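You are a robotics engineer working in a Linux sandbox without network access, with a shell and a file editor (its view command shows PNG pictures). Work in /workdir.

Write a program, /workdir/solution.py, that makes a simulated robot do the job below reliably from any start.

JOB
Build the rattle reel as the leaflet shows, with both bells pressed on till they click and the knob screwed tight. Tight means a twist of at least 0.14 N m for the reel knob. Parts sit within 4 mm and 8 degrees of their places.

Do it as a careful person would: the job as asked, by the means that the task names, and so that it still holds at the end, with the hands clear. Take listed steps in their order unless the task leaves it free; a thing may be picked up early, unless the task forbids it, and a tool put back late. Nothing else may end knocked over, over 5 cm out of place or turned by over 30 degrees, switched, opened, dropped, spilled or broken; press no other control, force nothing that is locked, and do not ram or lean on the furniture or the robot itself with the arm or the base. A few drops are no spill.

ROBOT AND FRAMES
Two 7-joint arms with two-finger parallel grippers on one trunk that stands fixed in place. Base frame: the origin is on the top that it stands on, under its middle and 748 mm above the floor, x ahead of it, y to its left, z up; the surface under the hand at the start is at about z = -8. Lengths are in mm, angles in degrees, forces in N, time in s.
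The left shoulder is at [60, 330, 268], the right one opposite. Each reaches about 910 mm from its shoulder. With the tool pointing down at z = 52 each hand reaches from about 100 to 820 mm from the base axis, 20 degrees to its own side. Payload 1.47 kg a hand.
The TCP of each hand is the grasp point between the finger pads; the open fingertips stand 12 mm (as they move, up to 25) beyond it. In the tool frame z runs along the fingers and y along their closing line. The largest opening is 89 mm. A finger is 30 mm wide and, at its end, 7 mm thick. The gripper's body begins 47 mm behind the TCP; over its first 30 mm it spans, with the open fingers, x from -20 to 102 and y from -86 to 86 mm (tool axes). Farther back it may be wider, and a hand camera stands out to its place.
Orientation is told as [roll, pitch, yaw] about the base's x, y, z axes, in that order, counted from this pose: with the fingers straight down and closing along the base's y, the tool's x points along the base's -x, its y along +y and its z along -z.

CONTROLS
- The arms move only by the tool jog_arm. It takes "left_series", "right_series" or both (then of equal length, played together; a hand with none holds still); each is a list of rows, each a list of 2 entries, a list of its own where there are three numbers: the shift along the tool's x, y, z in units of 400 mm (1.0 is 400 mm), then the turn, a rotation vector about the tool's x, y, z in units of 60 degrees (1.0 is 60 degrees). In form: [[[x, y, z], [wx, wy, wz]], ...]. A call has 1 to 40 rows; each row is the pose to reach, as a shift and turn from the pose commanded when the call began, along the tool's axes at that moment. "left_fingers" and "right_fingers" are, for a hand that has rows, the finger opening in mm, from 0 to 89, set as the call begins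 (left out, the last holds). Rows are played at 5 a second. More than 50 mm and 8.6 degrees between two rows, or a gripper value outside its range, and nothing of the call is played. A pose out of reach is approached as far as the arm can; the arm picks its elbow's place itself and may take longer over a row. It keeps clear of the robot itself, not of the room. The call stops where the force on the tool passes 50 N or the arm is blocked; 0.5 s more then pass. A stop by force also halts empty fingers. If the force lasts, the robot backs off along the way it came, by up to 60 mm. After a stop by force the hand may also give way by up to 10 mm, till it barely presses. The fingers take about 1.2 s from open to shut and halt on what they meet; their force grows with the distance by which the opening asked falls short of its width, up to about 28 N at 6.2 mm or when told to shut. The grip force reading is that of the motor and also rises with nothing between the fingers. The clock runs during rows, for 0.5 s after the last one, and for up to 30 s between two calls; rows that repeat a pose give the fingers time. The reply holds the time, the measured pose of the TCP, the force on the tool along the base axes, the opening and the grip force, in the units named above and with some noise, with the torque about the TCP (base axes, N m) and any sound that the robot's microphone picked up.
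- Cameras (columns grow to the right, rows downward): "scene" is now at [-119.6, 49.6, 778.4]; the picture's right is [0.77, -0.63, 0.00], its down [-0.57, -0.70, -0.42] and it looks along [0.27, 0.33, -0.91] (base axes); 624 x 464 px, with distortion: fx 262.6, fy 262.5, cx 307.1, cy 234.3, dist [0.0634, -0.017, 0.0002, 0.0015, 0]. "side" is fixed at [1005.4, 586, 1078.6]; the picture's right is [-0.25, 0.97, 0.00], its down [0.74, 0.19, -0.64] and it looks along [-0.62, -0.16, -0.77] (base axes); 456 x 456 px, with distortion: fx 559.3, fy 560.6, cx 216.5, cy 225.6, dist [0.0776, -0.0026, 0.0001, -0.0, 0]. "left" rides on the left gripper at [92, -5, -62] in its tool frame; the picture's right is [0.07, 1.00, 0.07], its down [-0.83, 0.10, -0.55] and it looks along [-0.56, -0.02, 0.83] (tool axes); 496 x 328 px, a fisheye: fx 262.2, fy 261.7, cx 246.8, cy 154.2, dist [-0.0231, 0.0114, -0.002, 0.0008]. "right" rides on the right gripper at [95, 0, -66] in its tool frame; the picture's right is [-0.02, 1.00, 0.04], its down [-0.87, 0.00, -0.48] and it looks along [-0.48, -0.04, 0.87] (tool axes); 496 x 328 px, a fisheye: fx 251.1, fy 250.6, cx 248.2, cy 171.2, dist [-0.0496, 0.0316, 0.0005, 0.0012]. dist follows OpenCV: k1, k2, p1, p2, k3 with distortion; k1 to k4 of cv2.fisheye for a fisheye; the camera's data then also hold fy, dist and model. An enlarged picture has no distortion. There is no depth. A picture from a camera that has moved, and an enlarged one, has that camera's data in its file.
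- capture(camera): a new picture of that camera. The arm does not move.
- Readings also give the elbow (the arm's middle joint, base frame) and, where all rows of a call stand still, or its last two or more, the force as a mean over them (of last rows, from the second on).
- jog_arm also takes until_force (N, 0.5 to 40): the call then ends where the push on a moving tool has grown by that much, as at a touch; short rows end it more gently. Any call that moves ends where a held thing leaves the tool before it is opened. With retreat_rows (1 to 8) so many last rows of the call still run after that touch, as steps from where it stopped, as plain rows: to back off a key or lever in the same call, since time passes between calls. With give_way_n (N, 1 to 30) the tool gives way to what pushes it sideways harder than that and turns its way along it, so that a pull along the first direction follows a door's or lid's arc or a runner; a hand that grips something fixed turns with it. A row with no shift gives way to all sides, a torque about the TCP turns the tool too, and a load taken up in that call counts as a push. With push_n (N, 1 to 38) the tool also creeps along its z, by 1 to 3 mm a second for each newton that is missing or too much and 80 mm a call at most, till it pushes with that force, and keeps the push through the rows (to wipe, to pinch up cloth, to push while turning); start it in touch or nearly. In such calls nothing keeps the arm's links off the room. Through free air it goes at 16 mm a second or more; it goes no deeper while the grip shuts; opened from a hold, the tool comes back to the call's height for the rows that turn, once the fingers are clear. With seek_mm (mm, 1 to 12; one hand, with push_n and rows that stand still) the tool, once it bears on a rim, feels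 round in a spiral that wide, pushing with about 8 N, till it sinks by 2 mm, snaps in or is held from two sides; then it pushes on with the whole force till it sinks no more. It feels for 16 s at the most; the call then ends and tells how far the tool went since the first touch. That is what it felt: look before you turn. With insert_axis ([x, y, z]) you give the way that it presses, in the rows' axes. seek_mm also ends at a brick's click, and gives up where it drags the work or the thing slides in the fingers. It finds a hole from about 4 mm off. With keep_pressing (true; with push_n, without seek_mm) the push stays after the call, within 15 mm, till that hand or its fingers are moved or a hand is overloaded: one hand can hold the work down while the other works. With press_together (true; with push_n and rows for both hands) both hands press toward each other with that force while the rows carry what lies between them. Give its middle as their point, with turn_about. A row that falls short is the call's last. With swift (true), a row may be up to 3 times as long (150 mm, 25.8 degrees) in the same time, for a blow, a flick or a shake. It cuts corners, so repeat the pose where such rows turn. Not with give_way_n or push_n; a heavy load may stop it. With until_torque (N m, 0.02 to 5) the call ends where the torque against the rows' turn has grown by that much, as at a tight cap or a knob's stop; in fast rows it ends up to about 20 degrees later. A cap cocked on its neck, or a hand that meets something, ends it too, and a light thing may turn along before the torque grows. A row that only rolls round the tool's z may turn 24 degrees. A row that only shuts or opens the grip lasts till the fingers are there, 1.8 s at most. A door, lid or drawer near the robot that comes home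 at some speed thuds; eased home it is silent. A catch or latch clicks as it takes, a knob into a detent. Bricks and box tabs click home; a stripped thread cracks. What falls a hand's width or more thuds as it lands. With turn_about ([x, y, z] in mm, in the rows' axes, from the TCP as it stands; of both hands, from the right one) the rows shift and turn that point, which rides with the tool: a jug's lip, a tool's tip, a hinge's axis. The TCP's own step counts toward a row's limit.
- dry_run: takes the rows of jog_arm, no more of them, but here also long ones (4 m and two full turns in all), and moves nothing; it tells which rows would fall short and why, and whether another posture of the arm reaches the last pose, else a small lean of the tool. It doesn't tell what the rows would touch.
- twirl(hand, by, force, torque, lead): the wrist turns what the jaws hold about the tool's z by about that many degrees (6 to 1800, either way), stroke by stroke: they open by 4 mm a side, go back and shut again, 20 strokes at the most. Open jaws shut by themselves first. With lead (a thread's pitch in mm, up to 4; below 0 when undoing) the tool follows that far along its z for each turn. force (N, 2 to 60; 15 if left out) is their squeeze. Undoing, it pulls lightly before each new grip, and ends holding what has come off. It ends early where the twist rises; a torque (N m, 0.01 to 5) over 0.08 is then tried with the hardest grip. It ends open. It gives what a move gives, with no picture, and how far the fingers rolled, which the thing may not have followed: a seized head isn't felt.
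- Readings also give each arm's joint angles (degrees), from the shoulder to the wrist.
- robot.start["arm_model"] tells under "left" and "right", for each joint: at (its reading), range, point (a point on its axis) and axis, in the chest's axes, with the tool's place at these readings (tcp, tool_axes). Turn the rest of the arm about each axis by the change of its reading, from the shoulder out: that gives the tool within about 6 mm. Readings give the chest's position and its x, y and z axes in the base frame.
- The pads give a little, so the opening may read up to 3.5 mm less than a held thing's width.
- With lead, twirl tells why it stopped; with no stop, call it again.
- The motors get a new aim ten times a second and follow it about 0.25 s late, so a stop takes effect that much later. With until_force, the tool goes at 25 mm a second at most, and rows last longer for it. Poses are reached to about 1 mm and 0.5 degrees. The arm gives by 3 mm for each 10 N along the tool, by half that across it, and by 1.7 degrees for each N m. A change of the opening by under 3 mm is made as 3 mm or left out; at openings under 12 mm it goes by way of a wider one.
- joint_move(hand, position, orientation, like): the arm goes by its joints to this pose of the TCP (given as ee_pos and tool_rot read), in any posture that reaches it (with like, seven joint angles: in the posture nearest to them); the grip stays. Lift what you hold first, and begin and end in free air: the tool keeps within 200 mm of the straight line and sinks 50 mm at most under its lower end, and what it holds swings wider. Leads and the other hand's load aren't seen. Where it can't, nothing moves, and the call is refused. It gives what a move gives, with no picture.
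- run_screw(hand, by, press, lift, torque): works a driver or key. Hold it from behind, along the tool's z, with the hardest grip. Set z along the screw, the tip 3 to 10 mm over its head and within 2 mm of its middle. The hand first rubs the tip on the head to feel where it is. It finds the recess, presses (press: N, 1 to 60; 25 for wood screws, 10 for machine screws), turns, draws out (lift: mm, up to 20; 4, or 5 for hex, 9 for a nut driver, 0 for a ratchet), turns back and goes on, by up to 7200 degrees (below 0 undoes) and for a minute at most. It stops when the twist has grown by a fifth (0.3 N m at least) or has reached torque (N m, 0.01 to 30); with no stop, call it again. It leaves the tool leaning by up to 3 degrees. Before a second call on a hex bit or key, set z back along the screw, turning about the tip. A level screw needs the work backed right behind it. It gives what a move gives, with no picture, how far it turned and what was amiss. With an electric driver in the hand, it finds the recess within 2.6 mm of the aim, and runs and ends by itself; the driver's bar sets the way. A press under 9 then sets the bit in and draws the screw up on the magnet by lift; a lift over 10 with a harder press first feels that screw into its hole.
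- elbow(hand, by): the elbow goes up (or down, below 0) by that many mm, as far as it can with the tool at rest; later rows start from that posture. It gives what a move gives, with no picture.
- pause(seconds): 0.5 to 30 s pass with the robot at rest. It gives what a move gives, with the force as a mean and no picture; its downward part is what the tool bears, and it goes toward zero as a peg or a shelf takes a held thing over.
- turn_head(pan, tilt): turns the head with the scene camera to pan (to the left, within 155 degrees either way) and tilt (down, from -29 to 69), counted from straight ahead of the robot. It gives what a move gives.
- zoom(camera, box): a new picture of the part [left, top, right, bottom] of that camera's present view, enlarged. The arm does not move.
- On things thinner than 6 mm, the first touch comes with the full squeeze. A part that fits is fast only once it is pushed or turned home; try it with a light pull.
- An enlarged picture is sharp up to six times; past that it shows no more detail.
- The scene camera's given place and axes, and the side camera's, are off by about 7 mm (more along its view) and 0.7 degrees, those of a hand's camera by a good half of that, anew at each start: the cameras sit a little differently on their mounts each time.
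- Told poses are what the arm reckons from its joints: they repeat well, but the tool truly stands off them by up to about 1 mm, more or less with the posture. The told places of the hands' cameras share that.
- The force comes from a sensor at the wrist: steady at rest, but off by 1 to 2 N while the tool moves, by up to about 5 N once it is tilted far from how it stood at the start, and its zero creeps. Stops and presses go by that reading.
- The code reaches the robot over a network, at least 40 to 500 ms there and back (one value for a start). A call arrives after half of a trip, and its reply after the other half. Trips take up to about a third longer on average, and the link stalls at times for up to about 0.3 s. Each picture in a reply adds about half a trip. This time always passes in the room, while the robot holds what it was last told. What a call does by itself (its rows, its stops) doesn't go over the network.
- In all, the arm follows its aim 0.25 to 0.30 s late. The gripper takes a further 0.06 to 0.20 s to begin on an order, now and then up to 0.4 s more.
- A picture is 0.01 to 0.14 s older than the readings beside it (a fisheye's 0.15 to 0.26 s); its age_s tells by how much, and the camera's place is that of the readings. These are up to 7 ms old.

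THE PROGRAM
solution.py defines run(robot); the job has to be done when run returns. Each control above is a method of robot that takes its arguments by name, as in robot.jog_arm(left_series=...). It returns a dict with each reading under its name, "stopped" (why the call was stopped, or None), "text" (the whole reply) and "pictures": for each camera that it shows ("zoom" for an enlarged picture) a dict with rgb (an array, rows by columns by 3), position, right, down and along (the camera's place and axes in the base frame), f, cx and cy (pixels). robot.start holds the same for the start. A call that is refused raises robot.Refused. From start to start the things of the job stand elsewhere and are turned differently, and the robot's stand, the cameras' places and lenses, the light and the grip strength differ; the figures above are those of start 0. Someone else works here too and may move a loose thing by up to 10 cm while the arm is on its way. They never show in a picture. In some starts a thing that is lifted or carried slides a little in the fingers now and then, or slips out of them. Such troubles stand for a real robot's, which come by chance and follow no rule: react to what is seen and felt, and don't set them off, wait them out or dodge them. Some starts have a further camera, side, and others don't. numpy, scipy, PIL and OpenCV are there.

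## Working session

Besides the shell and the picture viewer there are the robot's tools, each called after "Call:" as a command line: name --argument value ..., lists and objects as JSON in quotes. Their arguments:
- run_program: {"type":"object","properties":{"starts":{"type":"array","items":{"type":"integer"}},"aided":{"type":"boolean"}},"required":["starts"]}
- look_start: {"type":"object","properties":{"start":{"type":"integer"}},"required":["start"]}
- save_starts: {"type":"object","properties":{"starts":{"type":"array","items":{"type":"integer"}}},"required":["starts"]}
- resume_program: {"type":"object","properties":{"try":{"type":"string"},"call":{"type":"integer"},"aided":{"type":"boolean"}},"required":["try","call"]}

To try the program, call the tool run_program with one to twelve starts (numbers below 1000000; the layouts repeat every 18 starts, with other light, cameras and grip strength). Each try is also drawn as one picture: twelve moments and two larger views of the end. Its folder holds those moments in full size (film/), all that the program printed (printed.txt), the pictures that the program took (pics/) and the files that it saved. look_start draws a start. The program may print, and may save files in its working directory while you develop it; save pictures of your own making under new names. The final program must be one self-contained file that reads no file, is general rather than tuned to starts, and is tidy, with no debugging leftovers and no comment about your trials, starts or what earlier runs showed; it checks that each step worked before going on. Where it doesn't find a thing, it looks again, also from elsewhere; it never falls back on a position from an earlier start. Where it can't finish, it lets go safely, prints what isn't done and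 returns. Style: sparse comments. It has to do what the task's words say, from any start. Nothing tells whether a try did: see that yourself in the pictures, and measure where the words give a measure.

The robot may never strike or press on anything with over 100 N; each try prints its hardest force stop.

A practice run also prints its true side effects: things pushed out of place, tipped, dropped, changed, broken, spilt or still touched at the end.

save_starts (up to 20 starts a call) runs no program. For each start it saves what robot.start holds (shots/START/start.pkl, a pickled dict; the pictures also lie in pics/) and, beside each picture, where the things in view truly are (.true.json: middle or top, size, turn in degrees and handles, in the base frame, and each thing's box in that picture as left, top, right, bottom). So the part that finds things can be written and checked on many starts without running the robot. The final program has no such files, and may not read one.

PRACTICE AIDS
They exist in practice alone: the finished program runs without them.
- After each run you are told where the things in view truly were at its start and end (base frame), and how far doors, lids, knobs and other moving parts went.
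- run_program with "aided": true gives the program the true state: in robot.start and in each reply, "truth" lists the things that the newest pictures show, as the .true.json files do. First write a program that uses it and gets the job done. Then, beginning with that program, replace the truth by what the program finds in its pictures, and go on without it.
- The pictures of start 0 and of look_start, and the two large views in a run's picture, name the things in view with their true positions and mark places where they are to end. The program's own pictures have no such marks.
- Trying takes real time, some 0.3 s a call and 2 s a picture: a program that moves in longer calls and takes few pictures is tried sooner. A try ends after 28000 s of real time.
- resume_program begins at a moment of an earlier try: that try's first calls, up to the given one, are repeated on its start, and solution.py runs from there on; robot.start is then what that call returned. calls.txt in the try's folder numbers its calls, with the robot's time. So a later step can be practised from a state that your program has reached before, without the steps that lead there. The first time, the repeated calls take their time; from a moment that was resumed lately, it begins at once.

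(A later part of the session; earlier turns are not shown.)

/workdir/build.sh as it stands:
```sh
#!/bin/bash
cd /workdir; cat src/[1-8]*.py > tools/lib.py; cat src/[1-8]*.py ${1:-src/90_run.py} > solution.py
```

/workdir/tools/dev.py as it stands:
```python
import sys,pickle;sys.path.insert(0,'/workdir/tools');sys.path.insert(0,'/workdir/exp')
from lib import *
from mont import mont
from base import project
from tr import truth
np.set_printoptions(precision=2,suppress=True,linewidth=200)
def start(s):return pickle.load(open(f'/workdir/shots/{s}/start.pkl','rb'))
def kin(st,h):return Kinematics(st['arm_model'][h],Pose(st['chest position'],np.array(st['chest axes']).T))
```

```bash
cd /workdir && sed -n 1,260p src/80_job.py
```

```text
# ---------------------------------------------------------------- planning a move

FINGER_HALF, GAPE = 15.3, 9

# Holds on an upright part: the tool's lean, the height on the part's axis of the fingertips' edge, and the
# axis's place along that edge. A leaning tool lets the axle pass the palm.
HOLDS = {SPACER: [(38, 3.6, -12), (0, 2, 0)], PEGGED: [(38, 16, -11), (0, 15, 0)], BELL: [(0, 9, 0)],
         RUNG: [(0, 28, 0)], COVER: [(0, 12, 0)], KNOB: [(0, 7, 0)], PLATE: [(0, 96, 0), (20, 102, -4)]}

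# The height at which a part first meets what it goes onto, and how far back and up the hand stays to see that.
ENTRY = {SPACER: 126.3, PEGGED: 126.3, BELL: 48, RUNG: 52, COVER: 126.3, KNOB: 126.3}
STAND_OFF = {PLATE: (30, 0), SPACER: (50, 25), PEGGED: (110, 30), BELL: (0, 15), RUNG: (0, 15), COVER: (70, 90), KNOB: (10, 40)}


class Plan:
    """Which hand takes which part, and how. With `places` the part is to be laid at one of them, else fitted."""

    def __init__(self, cost=np.inf, hand=None, part=None, hold=None, posture=None):
        self.cost, self.hand, self.part, self.hold, self.posture, self.places = cost, hand, part, hold, posture, None


def cheapest(plans):
    return min(plans, key=lambda plan: plan.cost, default=Plan())


class Planner:
    def __init__(self, sight):
        self.sight, self.room = sight, sight.room

    def tip(self, shape):
        return finger_tip(WIDTH[shape] * self.room.size)

    def raised(self, tool, shape, floor):
        """The tool, lifted if need be so that the fingertips clear the floor or the disc."""
        floor += 0.7 + 10 * (shape in (PEGGED, COVER))
        return tool + Z * max(0, floor - min(tool([x, 0, self.tip(shape)])[2] for x in (-FINGER_HALF, FINGER_HALF)))

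    def fit_holds(self, shape):
        """Tool poses in the frame of an upright part."""
        return [Pose(Z * height * self.room.size - R @ [across, 0, self.tip(shape)], R)
                for lean, height, across in HOLDS[shape] for R in (leaning(yaw, lean) for yaw in range(0, 360, 15))]

    def stand_holds(self, part):
        """Holds that lean one way, so that the part turns toward upright as they come to lean the other way."""
        holds, tilt = [], part.pose.tilt
        point = part.pose(Z * self.room.size * (WAIST[part.shape] + (2 if next_tilt(part) else -3)))
        height = point[2] - self.room.foot(part) - 1
        leans = (tilt - next_tilt(part)) * np.array([0.6, 0.53, 0.68, -0.32, -0.38, -0.45])
        for lean, yaw in itertools.product(leans, range(0, 360, 30) if tilt > 170 else [heading(part.pose.axis)]):
            cos, sin, _ = compass(abs(lean))
            across = min(4, height / sin - FINGER_HALF)
            depth = min(6, (height - (FINGER_HALF + across) * sin) / cos)
            R = leaning(yaw + 180 * (lean > 0), lean)
            holds.append(part.pose.inv @ Pose(point - R @ [np.sign(lean) * across, 0, self.tip(part.shape) - depth], R))
        return holds

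    def shunt_holds(self, part):
        """Holds that will do for shifting the part as it lies."""
        point, floor = part.pose(Z * self.room.size * WAIST[part.shape]), self.room.foot(part)
        yaws = heading(part.pose.axis) + np.arange(0, 360, {0: 20, 180: 20, 90: 90, 94: 90}.get(resting_tilt(part), 180))
        return [part.pose.inv @ self.raised(Pose(point - R[:, 2] * (self.tip(part.shape) - 8), R), part.shape, floor)
                for R in (leaning(yaw, lean) for lean in (0, 28, -25) for yaw in yaws)]

    def seats(self, shape):
        """The free places for a part of this shape, each in every way round that fits."""
        size, sight = self.room.size, self.sight
        base = sight.plate.pose
        if shape in (BELL, RUNG, COVER):
            base = sight.fitted(PEGGED)[0].pose @ Pose(-Z * SEAT[PEGGED] * size)
        places = [base @ Pose(np.array([x, y, SEAT[shape]]) * size) for x, y in {BELL: STUDS, RUNG: PEGS}.get(shape, [(0, 0)])]
        if shape is COVER:
            places = [sight.plate.pose @ Pose(Z * SEAT[COVER] * size)]
        return [Pose(place.p, turn(Z * (base.yaw + yaw))) for place in places for yaw in range(0, 360, shape.period or 15)
                if all(norm(place.p - part.pose.p) > 10 for part in sight.fitted(shape))]

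    def bare_spots(self, part, count):
        """Roomy places near the part and the middle, between things that are known to stand on the table."""
        room, sight = self.room, self.sight
        bare = cv2.distanceTransform(np.uint8(sight.cells < 0.25), cv2.DIST_L2, 3).clip(0, 99) * CELL
        spots = np.insert(sight.places, 2, room.table + 5, -1)[::3, ::3].reshape(-1, 3)
        gap = np.min([bare[::3, ::3].ravel(), *room.distances(spots, [part])], 0) - max(part.shape.radius, 30)
        worth = np.minimum(gap, 70) - norm(spots - part.pose.p) / 12 - norm(spots - [330, 0, 0]) / 6
        corners = room.feet + sight.stands + [leaflet([x, 0, 0]) for leaflet in room.leaflets[:1] for x in (-150, 150)]
        worth[(gap < 10) | (Delaunay(np.array(corners)[:, :2]).find_simplex(spots[:, :2]) < 0)], chosen = -np.inf, []
        while len(chosen) < count and worth.max() > -np.inf:
            chosen.append(room.spot(spots[worth.argmax()]))
            worth[norm(spots - chosen[-1]) < 90] = -np.inf
        return [room.spot(room.middle(part))] + chosen

    def pick_track(self, part, hold):
        tool = part.pose @ hold
        return [tool + 75 * Z, tool + 35 * Z, tool]

    def lay_track(self, shape, place, hold):
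        tool = self.raised(place @ hold, shape, self.room.table)
        return [tool + 75 * Z, tool + 35 * Z, tool]

    def fit_track(self, shape, seat, hold):
        """Where the tool looks from, where it stands over the seat, and where it lets go."""
        tool, top = seat @ hold, self.sight.plate.pose(Z * PLATE.height * self.room.size)
        over = tool + Z * (top[2] - seat.p[2])
        back, up = STAND_OFF[shape]
        if shape in (SPACER, PEGGED) and hold.axis[2] < -0.95:
            tool += Z * max(0, top[2] - tool.p[2] - 44)
        return [over + (up * Z - back * compass(tool.yaw)), over + 10 * Z, tool]

    def rate_places(self, hand, part, places, holds, track):
        """Costs and first postures, by hold and place."""
        tracks = [track(part.shape, place, hold) for hold in holds for place in places]
        keys = np.array([np.r_[t[0].p, t[-1].p, 50 * t[0].R.ravel()] for t in tracks]).round()
        _, first, again = np.unique(keys + 0.0, axis=0, return_index=True, return_inverse=True)
        cost, q = hand.appraise([tracks[i] for i in first], self.room.width(part.shape, holds[0]) + GAPE, skip=[part])
        fall = [t[-1].p[2] - (place @ hold).p[2] for t, (hold, place) in zip(tracks, itertools.product(holds, places))]
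        again = again.reshape(len(holds), -1)
        return cost[again] + 0.2 * np.reshape(fall, again.shape), q[again]

    def plan(self, part, holds, places, track, extra=0):
        plans, widths = [], [self.room.width(part.shape, hold) for hold in holds]
        for hand, width in itertools.product(self.sight.rig.hands, set(widths)):
            alike = [hold for hold, w in zip(holds, widths) if w == width]
            cost, q = hand.appraise([self.pick_track(part, hold) for hold in alike], width + GAPE)
            usable = np.flatnonzero(cost < np.inf)
            if len(usable):
                then, ends = self.rate_places(hand, part, places, [alike[i] for i in usable], track)
                cost[usable] += hand.effort(q[usable]) + (then + extra + hand.effort(ends, q[usable, None])).min(1)
                best = cost.argmin()
                plans.append(Plan(cost[best] + 2 * (width != widths[0]), hand, part, alike[best], q[best]))
        return cheapest(plans)

    def plan_fit(self, part):
        return self.plan(part, self.fit_holds(part.shape), self.seats(part.shape), self.fit_track)

    def awkwardness(self, shapes):
        """The cost of the hardest free seat for these shapes."""
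        worst = 0
        for shape in shapes:
            seats = self.seats(shape)
            cost = [self.rate_places(hand, Part(shape, Pose()), seats, self.fit_holds(shape), self.fit_track)[0]
                    for hand in self.sight.rig.hands]
            worst = max(worst, np.min(cost, (0, 1)).reshape(-1, 360 // (shape.period or 15)).min(1).max())
        return worst

    def better_stand(self, shapes, now):
        """A small shift of the plate over bare table that makes these seats easier, if there is one."""
        room, sight = self.room, self.sight
        stands, options = sight.plate.pose, [(now - 2, None)]
        board = stands((grid(1, 0.2) + Z / 2) * PLATE.board * room.size)
        for shift in 38 * compass(np.arange(0, 360, 30)):
            if all(gap.min() > 10 for gap in room.distances(board + shift, sight.fitted())):
                sight.move_plate(stands + shift)
                options.append((self.awkwardness(shapes), shift))
        sight.move_plate(stands)
        return min(options, key=lambda option: option[0])[1]

    def plan_stand(self, part):
        spot = self.room.spot(self.room.middle(part))
        return self.plan(part, self.stand_holds(part), every_way(Pose(spot)), self.lay_track)

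    def plan_move(self, part, holds, tilt):
        """Lays the part at this tilt where the next move comes easy."""
        lies, places, outlook = part.pose, [], []
        for spot in self.bare_spots(part, 4):
            for part.pose in part.shape.rests(tilt, spot, self.room.size)[::3] if tilt else [Pose(spot)]:
                ways = [part.pose] if tilt else every_way(part.pose)
                places += ways
                outlook += [(self.plan_stand(part).cost + 6) if tilt else self.plan_fit(part).cost] * len(ways)
        part.pose = lies
        plan = self.plan(part, holds, places, self.lay_track, np.add(outlook, 4))
        plan.places = dict(zip(places, outlook))
        return plan


def next_tilt(part):
    """A part on its head goes onto its side before it is stood up."""
    return min(TILTS[part.shape], key=lambda tilt: abs(tilt - 90)) * (part.pose.tilt > 115)


def every_way(pose):
    return [pose @ Pose(R=turn(Z * yaw)) for yaw in range(0, 360, 20)]


# ---------------------------------------------------------------- the job

EASY = 11
PITCH, TIGHT = 1.25, 0.22


class Job:
    def __init__(self, robot):
        self.rig = Rig(robot)
        self.room, self.sight = self.rig.room, Sight(self.rig)
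        self.planner = Planner(self.sight)
        self.clear, self.made_room = {hand: 400 for hand in self.rig.hands}, False

    def rise(self, hand):
        """Goes straight up to where the hand last was clear of things."""
        if hand in self.clear:
            hand.shift(Z * max(0, self.clear.pop(hand) - hand.aim.p[2]), 30)

    def pick(self, plan):
        hand, part = plan.hand, plan.part
        planned = part.pose @ plan.hold
        hand.travel(plan.posture)
        hand.shunned.append(plan.posture)
        hand.fingers(self.room.width(part.shape, plan.hold) + GAPE)
        self.sight.inspect(hand, part)
        if part.pose.tilt < 45:
            turns = [part.pose @ Pose(R=turn(Z * yaw)) for yaw in range(0, 360, part.shape.period or 1)]
            part.pose = min(turns, key=lambda pose: abs(wrap((pose @ plan.hold).yaw - planned.yaw)))
        high, _, tool = self.planner.pick_track(part, plan.hold)
        if norm(rotvec(tool.R @ planned.R.T)) > 12 or hand.appraise([[tool]], hand.opening)[0][0] == np.inf:
            raise Trouble(f'the {part.shape.name} lies otherwise than it seemed')
        self.clear[hand] = high.p[2]
        if not hand.lower(tool):
            raise Trouble(f'the fingers met something at the {part.shape.name}')
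        hand.fingers(0)
        hand.load, hand.grip, hand.shown = part, hand.pose.inv @ part.pose, None
        hand.grip += -Y * hand.grip(Z * WAIST[part.shape])[1]
        hand.check_load()
        hand.shunned.pop()
        self.sight.watch_load(hand)
        self.rise(hand)

    def carry(self, hand, places, track, extra=0):
        """Takes the load toward the handiest place; returns which."""
        (cost,), (q,) = self.planner.rate_places(hand, hand.load, places, [hand.grip.inv], track)
        best = hand.visit(cost + hand.effort(q) + np.minimum(extra, 50), q)
        if best is None:
            raise NoWay(f'the {hand.load.shape.name} cannot be brought there')
        self.clear[hand] = hand.pose.p[2]
        return best

    def release(self, hand, part, place):
        hand.load, part.pose, part.fallen = None, place, False
        hand.fingers(self.room.width(part.shape, hand.grip.inv) + GAPE - 1)

    def lay(self, hand, places):
        part = hand.load
        place = list(places)[self.carry(hand, list(places), self.planner.lay_track, list(places.values()))]
        self.sight.watch_load(hand)
        tool = self.planner.lay_track(part.shape, place, hand.grip.inv)[-1]
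        if hand.lower(tool + 6 * Z, 3):
            hand.line(tool + -1.5 * Z, 1.5, until_force=4)
        self.release(hand, part, place)
        self.rise(hand)

    def fit(self, hand):
        part, shape, sight, planner = hand.load, hand.load.shape, self.sight, self.planner
        self.carry(hand, planner.seats(shape), planner.fit_track)
        clicks = self.rig.clicks
        for _ in range(3):
            if shape is KNOB:
                self.unwind(hand)
            sight.watch_load(hand)
            sight.watch_reel(hand)
            held = hand.pose @ hand.grip
            seat = min(planner.seats(shape), key=lambda s: norm((s.p - held.p)[:2]) + abs(wrap(s.yaw - held.yaw)))
            entry = seat + Z * (ENTRY[shape] - SEAT[shape]) * self.room.size
            look, over, tool = planner.fit_track(shape, seat, hand.grip.inv)
            hand.line(over)
```

```bash
cd /workdir && sed -n 261,520p src/80_job.py; cat src/90_run.py; cat exp/devlog.py exp/drop.py exp/run2.py
```

```text
            with contextlib.suppress(Slipped):
                hand.lower(entry @ hand.grip.inv + 3 * Z, 0.35)
                if not (self.start_thread(hand) if shape is KNOB else self.slide(hand, tool)):
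                    self.withdraw(hand, over, look)
                    continue
            self.release(hand, part, entry if shape is KNOB else seat)
            part.fitted, part.merit = True, 0.9
            part.fast |= shape is BELL and self.rig.clicks > clicks or shape is COVER and abs(self.askew()) < 3
            self.withdraw(hand, over, look)
            hand.shunned.clear()
            return sight.check_seat(part, hand)
        raise Trouble(f'the {shape.name} does not go on')

    def withdraw(self, hand, over, look):
        hand.shift(Z * (over.p[2] - hand.aim.p[2]), 14)
        hand.line(Pose(look.p, hand.aim.R) if norm(rotvec(look.R @ hand.aim.R.T)) > 100 else look)

    def slide(self, hand, tool):
        """Lowers the load to its seat, feeling for the hole where it catches; tells whether it got there."""
        def left():
            return hand.pose.p[2] - tool.p[2]

        for depth, step, short in ((8, 2, -1), (200, 6, 14), (16, 2, -1)):
            by = min(depth, left() - short)
            if by > 1.5 and left() > 2.5 and not hand.shift(-Z * by, step, until_force=6) and left() > 3:
                stuck = left()
                hand.jog([hand.aim] * 2, push_n=8, seek_mm=3, insert_axis=(-Z @ hand.aim.R).tolist())
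                if left() > stuck - 2:
                    break
        return left() < 3.5

    def reach_over(self, part, opening):
        """Brings an empty hand over a fitted part; returns the hand and its track."""
        planner, sight = self.planner, self.sight
        seat = Pose(part.pose.p, turn(Z * part.pose.yaw))
        tracks = [planner.fit_track(part.shape, seat, hold) for hold in planner.fit_holds(part.shape)]
        hand, which = self.rig.send(lambda h: h.appraise(tracks, opening, [part]))
        if not hand.calibrated:
            sight.calibrate(hand, sight.level(sight.plate.pose))
            return self.reach_over(part, opening)
        self.clear[hand] = hand.pose.p[2]
        sight.watch_reel(hand)
        look, over, tool = (pose + (part.pose.p - seat.p) for pose in tracks[which])
        hand.line(over, fingers=opening)
        return hand, look, over, tool

    def make_room(self, shape):
        """Where the seats are hard to get at, lifts the plate a little by its axle and sets it down aside."""
        sight, now = self.sight, self.planner.awkwardness([shape])
        if now < (np.inf if self.made_room else EASY / 2):
            return False
        shift = self.planner.better_stand(self.missing() if sight.fitted(PEGGED) else [shape], now)
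        if shift is None:
            return False
        self.made_room = True
        hand, look, over, tool = self.reach_over(sight.plate, WIDTH[PLATE] + 2 * GAPE)
        if hand.lower(tool):
            hand.fingers(0)
            for by in (5 * Z, shift, -5 * Z):
                hand.shift(by, 4)
            sight.move_plate(sight.plate.pose + shift)
            hand.fingers(WIDTH[PLATE] + 2 * GAPE)
        self.withdraw(hand, over, look + shift)
        sight.watch_reel(hand)
        return True

    def fasten(self, part):
        """Presses a bell home, turns the cover square, or screws the knob tight."""
        hand, look, over, tool = self.reach_over(part, 0 if part.shape is BELL else WIDTH[part.shape] + GAPE)
        part.fast = {BELL: self.press, COVER: self.true_up, KNOB: self.screw}[part.shape](hand, part, tool)
        part.merit = 0.9
        self.withdraw(hand, over, look)
        self.sight.check_seat(part, hand)
        if not part.fast:
            raise Trouble(f'the {part.shape.name} is not home yet')

    def press(self, hand, bell, tool):
        """Presses with the shut fingertips; tells whether it clicked, or has stayed mute under three full presses."""
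        top, clicks = Pose(bell.pose(Z * (BELL.height * self.room.size + finger_tip(0))), tool.R), self.rig.clicks
        if hand.lower(top + 8 * Z):
            hand.shift(-11 * Z, 2, until_force=4)
        for _ in range(30):
            if self.rig.clicks > clicks or hand.push > 41 or abs(hand.pose.p[2] - top.p[2] + 2) > 6:
                break
            hand.shift(hand.bear(45, top.p))
        bell.mute = 0 if self.rig.clicks > clicks else bell.mute + (hand.push > 38)
        hand.relax()
        return self.rig.clicks > clicks or bell.mute == 3

    def askew(self):
        return wrap(self.sight.fitted(PEGGED)[0].pose.yaw - self.sight.plate.pose.yaw, 180)

    def true_up(self, hand, cover, tool):
        """Turns the reel by its cover so that it stands on the plate as in the leaflet."""
        if not hand.lower(tool):
            return False
        hand.fingers(0)
        arrived = hand.line(hand.aim.turned(turn(-Z * self.askew()), cover.pose.p))
        for part in self.sight.fitted(PEGGED, BELL, RUNG, COVER):
            part.pose = part.pose.turned(turn(Z * (hand.pose.yaw - tool.yaw)), cover.pose.p)
        hand.fingers(WIDTH[COVER] + GAPE)
        return arrived

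    def roll(self, hand, degrees, step, shift=0, **options):
        """Turns the tool clockwise about the knob's axis, following its thread."""
        axis, rows = (hand.aim @ hand.grip).p, int(abs(degrees) / step) + 1
        sink = Z * PITCH * max(0, degrees) / 360
        return hand.jog([hand.aim.turned(turn(-Z * degrees * k / rows), axis) + (shift * min(1, k / min(rows, 3)) - sink * k / rows)
                         for k in [*range(1, rows + 1), rows]], **options)

    def unwind(self, hand):
        self.roll(hand, -hand.roll_room(-1), 20)

    def follow(self, hand, push):
        """The shift that gives way sideways while it bears on the knob, so that the plate stays put."""
        return hand.bear(push, hand.pose.p + hand.force / 8)

    def stroke(self, hand, push):
        """Turns the knob as far as the wrist goes; tells whether it ran free."""
        for _ in range(2):
            hand.shift(self.follow(hand, push))
        room = hand.roll_room(1)
        return all(self.roll(hand, room / 4, 9, self.follow(hand, push), until_torque=0.12) for _ in range(4))

    def start_thread(self, hand):
        """Sets the knob on the axle and turns it; a light pull tells whether the thread has caught."""
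        if hand.shift(-9 * Z, 1.5, until_force=4) and hand.push < 2:
            return False
        if not self.stroke(hand, 5):
            self.unwind(hand)
            return False
        for _ in range(4):
            hand.shift(self.follow(hand, -3))
            if hand.push < -1.5:
                return True
        return False

    def screw(self, hand, knob, tool):
        """Turns the knob stroke by stroke; tells whether it came tight."""
        hand.grip = tool.inv @ knob.pose
        seat = Pose(self.sight.plate.pose(Z * SEAT[KNOB] * self.room.size))
        tool += Z * (seat.p[2] - knob.pose.p[2])
        for _ in range(14 if hand.lower(tool) else 0):
            self.unwind(hand)
            hand.shift(Z * (tool.p[2] - hand.pose.p[2]))
            hand.tare()
            hand.fingers(0)
            gripped = abs(hand.opening + 0.8 - WIDTH[KNOB] * self.room.size) < 3
            tight = gripped and not self.stroke(hand, 8) and self.tighten(hand)
            hand.relax()
            hand.fingers(WIDTH[KNOB] + GAPE)
            knob.pose = seat + Z * (not tight) * max(0, knob.pose.p[2] - seat.p[2] - 0.8 * PITCH)
            if tight or not gripped:
                return tight
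        return False

    def tighten(self, hand):
        for _ in range(3):
            hand.shift(self.follow(hand, 9))
        for _ in range(14):
            self.roll(hand, 3, 2, self.follow(hand, 9))
            if hand.twist > TIGHT:
                return True
        return False

    def choose(self, shape):
        """The next move for a part of this shape, or None if it had to look first."""
        sight, planner = self.sight, self.planner
        parts = sight.need(shape)
        upright = [p for p in parts if p.pose.tilt < 45]
        for part in upright:
            if part.merit == 1 and any(norm(seat.p - part.pose.p) < 4 for seat in planner.seats(shape)):
                part.fitted = True
                return None
        plan = cheapest(planner.plan_fit(p) for p in upright if p.merit == 1 or p.merit > 0.62 and shape is not BELL)
        if plan.cost > EASY:
            for part in parts:
                if part.merit < 1:
                    return sight.confirm(part)
            plan = cheapest([plan] + [planner.plan_move(p, planner.stand_holds(p), next_tilt(p)) for p in parts if p not in upright])
        if plan.cost > EASY * (1 + bool(plan.places)):
            plan = cheapest([plan] + [planner.plan_move(p, planner.shunt_holds(p), resting_tilt(p)) for p in parts])
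        if plan.cost == np.inf:
            raise Trouble(f'no hand gets at the {shape.name}')
        return plan

    def advance(self, shape):
        """One look or one move toward fitting the next part of this shape."""
        sight = self.sight
        if not sight.fitted(PLATE) or sight.plate.merit < 1:
            sight.secure_plate()
        elif fallen := [part for part in self.room.parts if part.fallen]:
            sight.seek(fallen[0])
        elif sight.unexplored(sight.plate.pose.p, 200):
            sight.scout(sight.plate.pose.p)
        elif unchecked := [part for part in sight.fitted() if part.merit < 1]:
            sight.check_seat(unchecked[0])
        elif slack := [part for part in sight.fitted() if not part.fast]:
            self.fasten(slack[0])
        elif not self.make_room(shape) and (plan := self.choose(shape)):
            if sight.unexplored(plan.part.pose.p, 180 if plan.places else 110):
                sight.scout(plan.part.pose.p)
            elif not plan.hand.calibrated:
                sight.calibrate(plan.hand, sight.level(sight.plate.pose))
            else:
                self.pick(plan)
                self.lay(plan.hand, plan.places) if plan.places else self.fit(plan.hand)

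    def free_hands(self):
        """Gets both hands clear of things and puts down what they hold."""
        for hand in self.rig.hands:
            if hand.shut and not hand.load:
                hand.fingers(min(89, hand.opening + 10))
            self.rise(hand)
            if part := hand.load:
                spots = self.planner.bare_spots(part, 4)
                with contextlib.suppress(NoWay):
                    self.lay(hand, {place: i for i, spot in enumerate(spots) for place in every_way(Pose(spot))} | {part.pose: 9})
            if part := hand.load:
                self.clear[hand] = hand.aim.p[2]
                hand.shift(Z * (self.room.table - hand.aim.p[2]), 8, until_force=4)
                self.release(hand, part, hand.pose @ hand.grip)
                self.rise(hand)

    def missing(self):
        return [shape for shape in SEAT if sum(p.fast and p.merit == 1 for p in self.sight.fitted(shape)) < KIT[shape]]

    def build(self):
        setbacks = 0
        for step in range(120):
            if not self.missing() or setbacks > 20:
                break
            try:
                self.free_hands()
                self.advance(self.missing()[0]) if step else self.sight.survey()
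            except (Trouble, LookupError, ValueError) as trouble:
                print(f'Setback: {trouble}')
                setbacks += 1

    def finish(self):
        with contextlib.suppress(Trouble):
            self.free_hands()
        for hand in self.rig.hands:
            with contextlib.suppress(Trouble):
                hand.park()
        undone = [shape.name for shape in self.missing()] + ['the click of a bell' for p in self.sight.fitted() if p.mute]
        print('Not done: ' + ', '.join(undone) if undone else 'The reel is built: both bells clicked and the knob is tight.')


def run(robot):
    job = Job(robot)
    try:
        job.build()
    finally:
        job.finish()
# ---- dev instrumentation
import pickle,time
np.set_printoptions(precision=2,suppress=True,linewidth=200)
LOG=[];OUT=open('out.txt','w');RIG=[None]
def say(*a):
    print(f"[{RIG[0].state['t']:.0f}]" if RIG[0] else '',*a,file=OUT,flush=True)
_call=Rig.call
def call(self,name,**k):
    RIG[0]=self
    try:r=_call(self,name,**k)
    except Trouble as e:say('REFUSED',str(e)[-50:],*([np.round(self.state[k['hand']+'_joint angles']),np.round(k['like']),np.round(self.state[k['hand']+'_ee_pos']),np.round(k['position'])] if 'like' in k else []));raise
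    self.n=getattr(self,'n',0)+1
    if self.n>1500:raise RuntimeError('too many calls')
    extra=[l for l in r['text'].split('\n') if not l.startswith(('t:','left','right','chest','head'))]
    if name not in('zoom','capture') and(extra or r['stopped']):
        h=k.get('hand') or('left' if 'left_series' in k else 'right')
        say(f'  #{self.n}',name,{a:b for a,b in k.items() if 'series' not in a and a not in('position','orientation','like','insert_axis')},' | '.join(e.split(';')[0].replace('the force on the tool changed by as much as was asked','touch') for e in extra)[:260],r[h+'_ee_pos'],'F',r[h+'_wrist_force'],'T',r[h+'_torque'])
    return r
Rig.call=call
VIEWS=[];VF=open('views.pkl','wb')
class Rec:pass
def flush(n):
    for r in VIEWS[:len(VIEWS)-n]:
        if r.v is not None:
            v,r.v=r.v,None
            pickle.dump(dict(rgb=cv2.imencode('.jpg',v.rgb.astype(np.uint8),[1,96])[1],open=cv2.imencode('.png',np.uint8(v.open>0))[1],f=v.f,c=v.centre,cam=(v.camera.p,v.camera.R),tool=v.tool and(v.tool.p,v.tool.R),marks=r.marks,truth=r.truth),VF);VF.flush()
_vi=View.__init__
def vi(self,*a,**k):
    _vi(self,*a,**k);r=Rec();self.id=len(VIEWS);r.v=self;r.marks=self.marks=[];r.truth=RIG[0].state.get('truth')
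    flush(0 if VIEWS and VIEWS[-1].marks else 5);VIEWS.append(r)
View.__init__=vi
def dump():
    import resource
    flush(0);say('MB',resource.getrusage(resource.RUSAGE_SELF).ru_maxrss//1024)
_fi=Fit.__init__
def fi(self,shape,v,pose,size,*a,**k):
    _fi(self,shape,v,pose,size,*a,**k)
    v.marks.append((shape.name,v.project(self.pose(self.points*self.size)).astype(np.float32),self.support.astype(np.float32),self.score,self.pose.p,self.pose.R,size,pose.p,pose.R))
Fit.__init__=fi
import builtins
def print(*a,**k):
    if 'file' not in k:
        say('>>>',*a,'call',getattr(RIG[0],'n',0))
        import sys,traceback
        if sys.exc_info()[0] and not isinstance(sys.exc_info()[1],Trouble):say(traceback.format_exc())
    builtins.print(*a,**k)
def terr(shape,pose,R=np.eye(3)):
    room=RIG[0].room;c=pose(Z*shape.height*room.size/2)
    T=[t for t in VIEWS[-1].truth or[] if NAMES.get(t['name']) is shape]
    if not T:return ''
    t=min(T,key=lambda t:norm(c-t['centre']))
    return f" ERR{((c-t['centre'])@R).round(1)} y{wrap(pose.yaw-t['yaw'],shape.period or 360) if shape.period or t['tilt']>45 else 0:.0f} t{t['tilt']}"
NAMES={'reel wall plate':PLATE,'axle spacer':SPACER,'pegged disc':PEGGED,'reel rung':RUNG,'cover disc':COVER,'sleigh bell':BELL,'reel knob':KNOB}
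def from_truth(room,truth):
    for t in truth:
        c=np.array(t['centre'],float)
        if t['name']=='reel wall plate':room.size=t['size'][0]/170;room.table=t['foot_top_z'][0]
    for t in truth:
        c=np.array(t['centre'],float)
        if t['name'] in NAMES:
            s=NAMES[t['name']];R=turn(Z*t['yaw'])@turn(Y*t['tilt']);p=c-R[:,2]*s.height*room.size/2
            room.parts.append(Part(s,Pose(p,R)))
        if t['name']=='reel leaflet':
            room.leaflets.append(Pose(c*[1,1,0]+Z*room.table-compass(t['yaw']+90)*t['size'][1]/2,turn(Z*t['yaw'])))
def fmt(p):return f"{p.p.round(1)} yaw {p.yaw:.1f} tilt {angle(p.axis,Z):.1f}"
def wrapm(cls,name,before=None,after=None):
    f=getattr(cls,name,None)
    if f is None:return
    def g(self,*a,**k):
        if before:before(self,*a,**k)
        r=f(self,*a,**k)
        if after:after(self,r,*a,**k)
        return r
    setattr(cls,name,g)
def lean_of(p):return round(float(np.degrees(np.arcsin(p.R[2,0]))))
wrapm(Sight,'scan',after=lambda s,r,v:say('scan v',v[0].id,'; '.join(f"{p.shape.name[:4]}{s.room.middle(p)[:2].round()}t{p.pose.tilt:.0f} {p.merit:.2f}" for p in s.room.parts if not p.fitted)))
sc=lambda v:' '.join(f'{n[:2]}%.2f'%max(m[3] for m in v.marks if m[0]==n) for n in dict.fromkeys(m[0] for m in v.marks))
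wrapm(Sight,'inspect',before=lambda s,h,p,*a:setattr(s,'_b',s.room.middle(p)),after=lambda s,r,h,p,*a:say('inspect v',len(VIEWS)-1,p.shape.name,fmt(p.pose),'moved',(s.room.middle(p)-s._b)[:2].round(1),sc(VIEWS[-1]),terr(p.shape,p.pose)))
wrapm(Sight,'dismiss',before=lambda s,p:say('dismiss v',len(VIEWS)-1,p.shape.name,fmt(p.pose),sc(VIEWS[-1]),terr(p.shape,p.pose)))
wrapm(Sight,'lose_plate',before=lambda s:say('lose v',len(VIEWS)-1,[sc(v) for v in VIEWS[-6:]],terr(PLATE,s.plate.pose)))
wrapm(Sight,'calibrate',after=lambda s,r,h,g:say('calib',h.side,(h.mount(h.camera.p)-h.camera.p),rotvec(h.mount.R),'size %.4f table %.2f'%(s.room.size,s.room.table),fmt(s.plate.pose),'scene err',s.scene_error,terr(PLATE,s.plate.pose)))
wrapm(Sight,'watch_reel',after=lambda s,r,h,*a:say('reel v',r.id,fmt(s.plate.pose),sc(r),terr(PLATE,s.plate.pose),*[terr(PEGGED,p.pose) for p in s.fitted(PEGGED)]))
def _is(s,r,p,*a):
    v=VIEWS[-1];m=v.marks[-1];say('seated v',len(VIEWS)-1,p.shape.name,'%.2f dz %.1f'%(m[3],m[4][2]-m[7][2]),terr(p.shape,p.pose))
wrapm(Sight,'check_seat',after=_is)
def _wl(s,r,h,*a):
    v=VIEWS[-1].v;m=max(v.marks,key=lambda m:m[3]);c=h.load.shape.middle;was=v.tool@s._g
    say('load v',v.id,h.load.shape.name[:4],'shift',((Pose(m[4],m[5])(c)-was(c))@v.tool.R).round(1),'turn',(rotvec(m[5]@was.R.T)@v.tool.R).round(1),'%.2f'%m[3],h.opening,'prior',terr(h.load.shape,was,v.tool.R),'now' if h.grip is s._g else 'CHANGED now',terr(h.load.shape,v.tool@h.grip,v.tool.R))
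wrapm(Sight,'watch_load',before=lambda s,h,*a:setattr(s,'_g',h.grip),after=_wl)
wrapm(Job,'pick',before=lambda s,p:say('PICK',p.part.shape.name,'lay' if p.places else'fit',p.hand.side,'cost %.1f'%p.cost,'lean',lean_of(p.part.pose@p.hold),p.posture.round(),'call',s.rig.n))
wrapm(Job,'slide',after=lambda s,r,h,t,*a:say('slide',r,h.pose.p-t.p,'F',h.read('wrist_force'),'call',s.rig.n,h.joints.round()))
for _n in('press','screw','start_thread','stroke','true_up','tighten'):
    wrapm(Job,_n,after=lambda s,r,h,*a,_n=_n,**k:say(_n,r,h.pose.p,'F',h.read('wrist_force'),'T',h.read('torque'),'call',s.rig.n))
def _jm(h,r,a,q):
    if abs(h.joints-q).max()>10:say('POSTURE',q.round(),h.joints.round())
wrapm(Hand,'joint_move',after=_jm)
wrapm(Job,'roll',after=lambda s,r,h,d,*a,**k:say(f'   roll {d:.0f} {r}',h.pose.p,'F',h.force,'tw %.2f q7 %.0f op %.1f'%(h.twist,h.joints[6],h.opening)))
def shim(robot):
    if 'left' not in robot.start.get('pictures',{}) or 'right' not in robot.start['pictures']:
        R=[robot.capture(camera=c) for c in('left','right','scene')]
        robot.start['pictures']={c:r['pictures'][c] for c,r in zip(('left','right','scene'),R)}
        robot.start['truth']=R[2].get('truth')
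wrapm(Sight,'feel',after=lambda s,r,h,t:say('feel',t,r))
wrapm(Sight,'adjust',after=lambda s,r,*a:say('adjust',r[1].p,'%.4f'%r[2]))
wrapm(Sight,'seek',before=lambda s,p:say('seek',p.shape.name,fmt(p.pose)),after=lambda s,r,p:say('sought',[(s.room.middle(q).round(),round(q.pose.tilt),round(float(q.merit),2)) for q in s.loose(p.shape)],'TRUE',[(t['centre'],t['tilt']) for t in VIEWS[-1].truth or[] if NAMES.get(t['name']) is p.shape]))
wrapm(Sight,'search_reel',after=lambda s,r,p:say('search_reel v',len(VIEWS)-1))
def drops(plan,seed):
    """dev only: lets the k-th carried part of each shape fall somewhere on its way"""
    rng=np.random.default_rng(seed);f=Hand.joint_move;left=dict(plan)
    def g(h,a,q):
        sh=h.load and h.load.shape
        if sh in left:
            left[sh]-=1
            if left[sh]<0:
                del left[sh];f(h,a,a+rng.uniform(.15,1)*(q-a));say('DROP',sh.name,fmt(h.pose@h.grip),'call',h.rig.n)
                for o in(h.opening+12,0):h.rig.call('jog_arm',**{h.side+'_series':[[[0,0,0],[0,0,0]]],h.side+'_fingers':o})
                return
        f(h,a,q)
    Hand.joint_move=g
def run(robot):
    import traceback
    seed=int(abs(robot.start['pictures']['left']['f'])*1000)
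    drops({SPACER:0,PEGGED:0,BELL:seed%4,RUNG:seed//4%4,COVER:0,KNOB:0},seed)
    job=Job(robot)
    try:job.build();job.finish()
    except Exception:say(traceback.format_exc());print('CRASH')
    say('END cpu',time.process_time(),'calls',job.rig.n);dump()
def run(robot):
    import traceback
    job=Job(robot)
    try:job.build();job.finish()
    except Exception:say(traceback.format_exc());print('CRASH')
    say('END cpu',time.process_time(),'calls',job.rig.n);dump()
```

```bash
cd /workdir && ./build.sh && cat tools/vw.py tools/stuck.py tools/odd.sh tools/ed.py; cat /tmp/t3.py; grep -n "DROP\|>>>\|sought\|scan v" runs/020_start43/out.txt | cut -c1-200 | tail -30
```

```text
import sys;sys.path.insert(0,'/workdir/tools')
from dev import *
import glob
def load(r):
    f=open(glob.glob(f'/workdir/runs/{r}/views.pkl')[-1],'rb');V=[]
    while 1:
        try:d=pickle.load(f)
        except Exception:break
        V+=d if isinstance(d,list) else[d]
    for d in V:
        if d['rgb'].ndim<3:d['rgb']=cv2.imdecode(d['rgb'],1);d['open']=cv2.imdecode(d['open'],0)>0
    return V
def toview(d):
    v=View(dict(rgb=d['rgb'],f=d['f'],cx=d['c'][0],cy=d['c'][1]),Pose(*d['cam']),d['tool'] and Pose(*d['tool']));v.open=np.float32(d['open']);return v
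def draw(d,tag=''):
    im=np.uint8(d['rgb']*(.6+.4*d['open'][...,None]))[:,:,::-1].copy();best={}
    for m in d['marks']:
        if m[0] not in best or m[3]>best[m[0]][3]:best[m[0]]=m
    for m in best.values():
        for uv,w in zip(m[1],m[2]):cv2.circle(im,np.int32(uv.round()),1,(255,255,0) if w>.4 else(255,0,255),-1)
    cv2.putText(im,tag+' '+' '.join(f'{m[0][:4]} {m[3]:.2f}' for m in best.values()),(3,18),0,.6,(255,255,255),2);return im
if __name__=='__main__':
    # vw.py cols width run:idx,idx run:idx ...
    ims=[]
    for a in sys.argv[3:]:
        r,ii=a.split(':');V=load(r)
        ims+=[draw(V[i],f"{r.split('start')[-1]}:{i}") for i in eval('['+ii+']')]
    mont(ims,'/tmp/a.png',int(sys.argv[1]),int(sys.argv[2]))
import sys;sys.path.insert(0,'/workdir/tools')
from fake import *
def stuck(n,seed=0):
    sim=Sim(n);job=Job(sim);sim.rig=job.rig;sg=job.sight;room=job.room;T=true_room(n)
    room.leaflets=T.leaflets;room.size=T.size;room.table=T.table;sg.cells[:]=0
    for t in truth(n):
        if t['name'].startswith('decoy'):sg.cells[norm(sg.places-t['centre'][:2])<45]=1
    sg.index_clutter()
    for name,p,R,f in pickle.load(open(f'/tmp/stuck{n}_{seed}.pkl','rb')):
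        q=Part([s for s in KIT if s.name==name][0],Pose(p,R));q.fitted=f;room.parts.append(q);sg.stands.append(p)
    return job
def why(h,tool,op,skip=()):
    out=[]
    seeds=h.arm.facing(heading(tool(-200*Z)-h.arm.shoulder))+ELBOWS
    q,ok=h.arm.solve([tool]*len(seeds),seeds)
    for a,o in zip(q,ok):
        if not o:out.append('IK');continue
        tb=gripper_balls(op);(P,),r=h.arm.balls(a[None],tb);names=['mast','feet']+['leaf']*len(h.room.leaflets)+[p.shape.name for p in h.room.parts if p not in skip]+['clutter']
        least=np.where(r>39,8,r/8);hit=[f'{n}@{(d-r-least)[5:].argmin()+5}:{(d-r-least)[5:].min():.0f}' for n,d in zip(names,h.room.distances(P,skip)) if (d-r-least)[5:].min()<0]
        if (P[5:,2]-r[5:]-(least*(r>5))[5:]<h.room.table).any():hit.append('table')
        c=h.crowding(a[None],tb,skip)[0];out.append(','.join(hit) or('self/other' if c==np.inf else'%.1f+%.1f'%(3*c,h.strain(a[None])[0])))
    return out
#!/bin/bash
# unusual lines of a dev log
for r in "$@"; do echo "== $r"; grep -E ">>>|CHANGED|seek_mm|REFUSED|POSTURE|dismiss|lose|slide False|press False|start_thread False|true_up|tighten|Traceback|Error|heard|until_force': 5|until_force': 6|blocked|short" runs/$r/out.txt | sed 's/ prior.* \(CHANGED \)now/ \1/' | tools/f.sh ${W:-170}; done
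def sub(f,a,b):
    f=path(f);s=open(f).read();assert s.count(a)==1,(f,a,s.count(a));open(f,'w').write(s.replace(a,b))
def between(f,a,b,new):
    f=path(f);s=open(f).read();i=s.index(a);j=s.index(b,i) if b else len(s);open(f,'w').write(s[:i]+new+s[j:])
def path(f):
    import glob
    return glob.glob(f'/workdir/src/{f}_*.py')[0] if isinstance(f,int) else '/workdir/'+f
import sys;sys.path.insert(0,'/workdir/tools')
from stuck import *
job=stuck(int(sys.argv[1]),int(sys.argv[2]));sg=job.sight;pl=job.planner
for p in job.room.parts:
    if not p.fitted or p.shape is PLATE:print(p.shape.name,job.room.middle(p).round(),round(p.pose.tilt),round(heading(p.pose.axis)),end='; ')
print()
sh=[s for s in SEAT if len(sg.fitted(s))<KIT[s]][0]
for p in sg.loose(sh)[:1]:
  for h in job.rig.hands:
    H=pl.shunt_holds(p)
    for hold in H[::max(1,len(H)//12)]:
        t=p.pose@hold;print(h.side,round(t.yaw),round(np.degrees(np.arcsin(t.R[2,0]))),why(h,t,job.room.width(sh,hold)+GAPE)[0],why(h,t+75*Z,job.room.width(sh,hold)+GAPE)[0],end=' | ')
    print()
282:[2483] scan v 443 
283:[2483] >>> Setback: no cover disc is to be seen call 927
284:[2490] scan v 446 
285:[2498] scan v 449 
286:[2505] scan v 452 
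287:[2514] scan v 455 
288:[2527] scan v 461 
290:[2581] scan v 467 
291:[2587] scan v 470 
292:[2596] scan v 473 
293:[2596] >>> Setback: no cover disc is to be seen call 964
294:[2603] scan v 476 
295:[2612] scan v 479 
296:[2618] scan v 482 
297:[2628] scan v 485 
298:[2643] scan v 491 
300:[2695] scan v 497 
301:[2702] scan v 500 
302:[2711] scan v 503 
303:[2711] >>> Setback: no cover disc is to be seen call 1001
304:[2718] scan v 506 
305:[2726] scan v 509 
306:[2732] scan v 512 
307:[2742] scan v 515 
308:[2757] scan v 521 
310:[2808] scan v 527 
311:[2815] scan v 530 
312:[2824] scan v 533 
313:[2824] >>> Setback: no cover disc is to be seen call 1038
314:[2831] >>> Not done: cover disc, knob call 1039
```

```bash
cd /workdir && for r in 43 44 48; do echo == $r; grep -n "DROP\|>>>\|sought\|scan v" runs/020_start$r/out.txt | cut -c1-160 | awk '/DROP/{buf=""} {buf=buf"\n"$0} END{print buf}' | head -7; done
```

```text
== 43

164:[1139] DROP cover disc [365.3  30.2 181.2] yaw 28.2 tilt 0.3 call 499
166:[1142] >>> Setback: the cover disc is not in the fingers call 501
168:[1146] scan v 110 
170:[1185] sought [] TRUE [([364.0, 33.0, 17.0], 15)]
171:[1207] scan v 116 
172:[1220] scan v 119 
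== 44

32:[209] DROP pegged disc [310.6 -45.8 200.5] yaw -120.3 tilt 11.0 call 107
33:[212] >>> Setback: the pegged disc is not in the fingers call 109
35:[214] scan v 29 cove[325. 203.]t0 0.79; rung[ 321. -267.]t0 0.73; rung[ 205. -195.]t0 0.79; bell[325. 330.]t94 0.82; bell[ 391. -212.]t94 0.54; bell[418.  -2
37:[256] sought [] TRUE [([390.0, -205.0, 23.0], 14)]
38:[276] scan v 35 cove[324. 205.]t0 0.63; knob[ 485. -155.]t0 0.79; bell[326. 331.]t94 0.69; rung[ 321. -267.]t0 0.73; rung[ 205. -195.]t0 0.79; bell[ 391. -21
39:[290] scan v 38 bell[ 210. -434.]t0 0.53; cove[324. 205.]t0 0.63; knob[ 485. -155.]t0 0.79; bell[326. 331.]t94 0.69; rung[ 321. -267.]t0 0.73; rung[ 205. -19
== 48

73:[480] DROP bell [359.1 -16.6 109.2] yaw 124.5 tilt 94.1 call 214
75:[482] >>> Setback: the bell is not in the fingers call 216
77:[486] scan v 58 rung[ 146. -224.]t0 0.60; rung[ 454. -202.]t0 0.63; knob[272.  96.]t0 0.67; rung[ 253. -326.]t0 0.64; bell[ 370. -101.]t94 1.00; rung[ 482. -
79:[518] sought [(array([ 370., -101.,    2.]), 94, 1.0)] TRUE [([370.0, -102.0, 1.0], 94), ([489.0, -235.0, 4.0], 0)]
98:[654] scan v 74 rung[ 453. -203.]t0 0.54; rung[ 481. -257.]t0 0.57; rung[ 251. -328.]t0 0.65; rung[ 146. -224.]t0 0.60; knob[272.  96.]t0 0.67; cove[472. 274
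99:[666] scan v 77 rung[ 453. -203.]t0 0.54; rung[ 481. -257.]t0 0.57; rung[ 251. -328.]t0 0.65; rung[ 146. -224.]t0 0.60; knob[272.  96.]t0 0.67; cove[472. 274
```

```bash
cd /workdir && python tools/vw.py 3 520 020_start43:110,111 020_start44:29,30 020_start48:74,75
```

```text
(no output)
```

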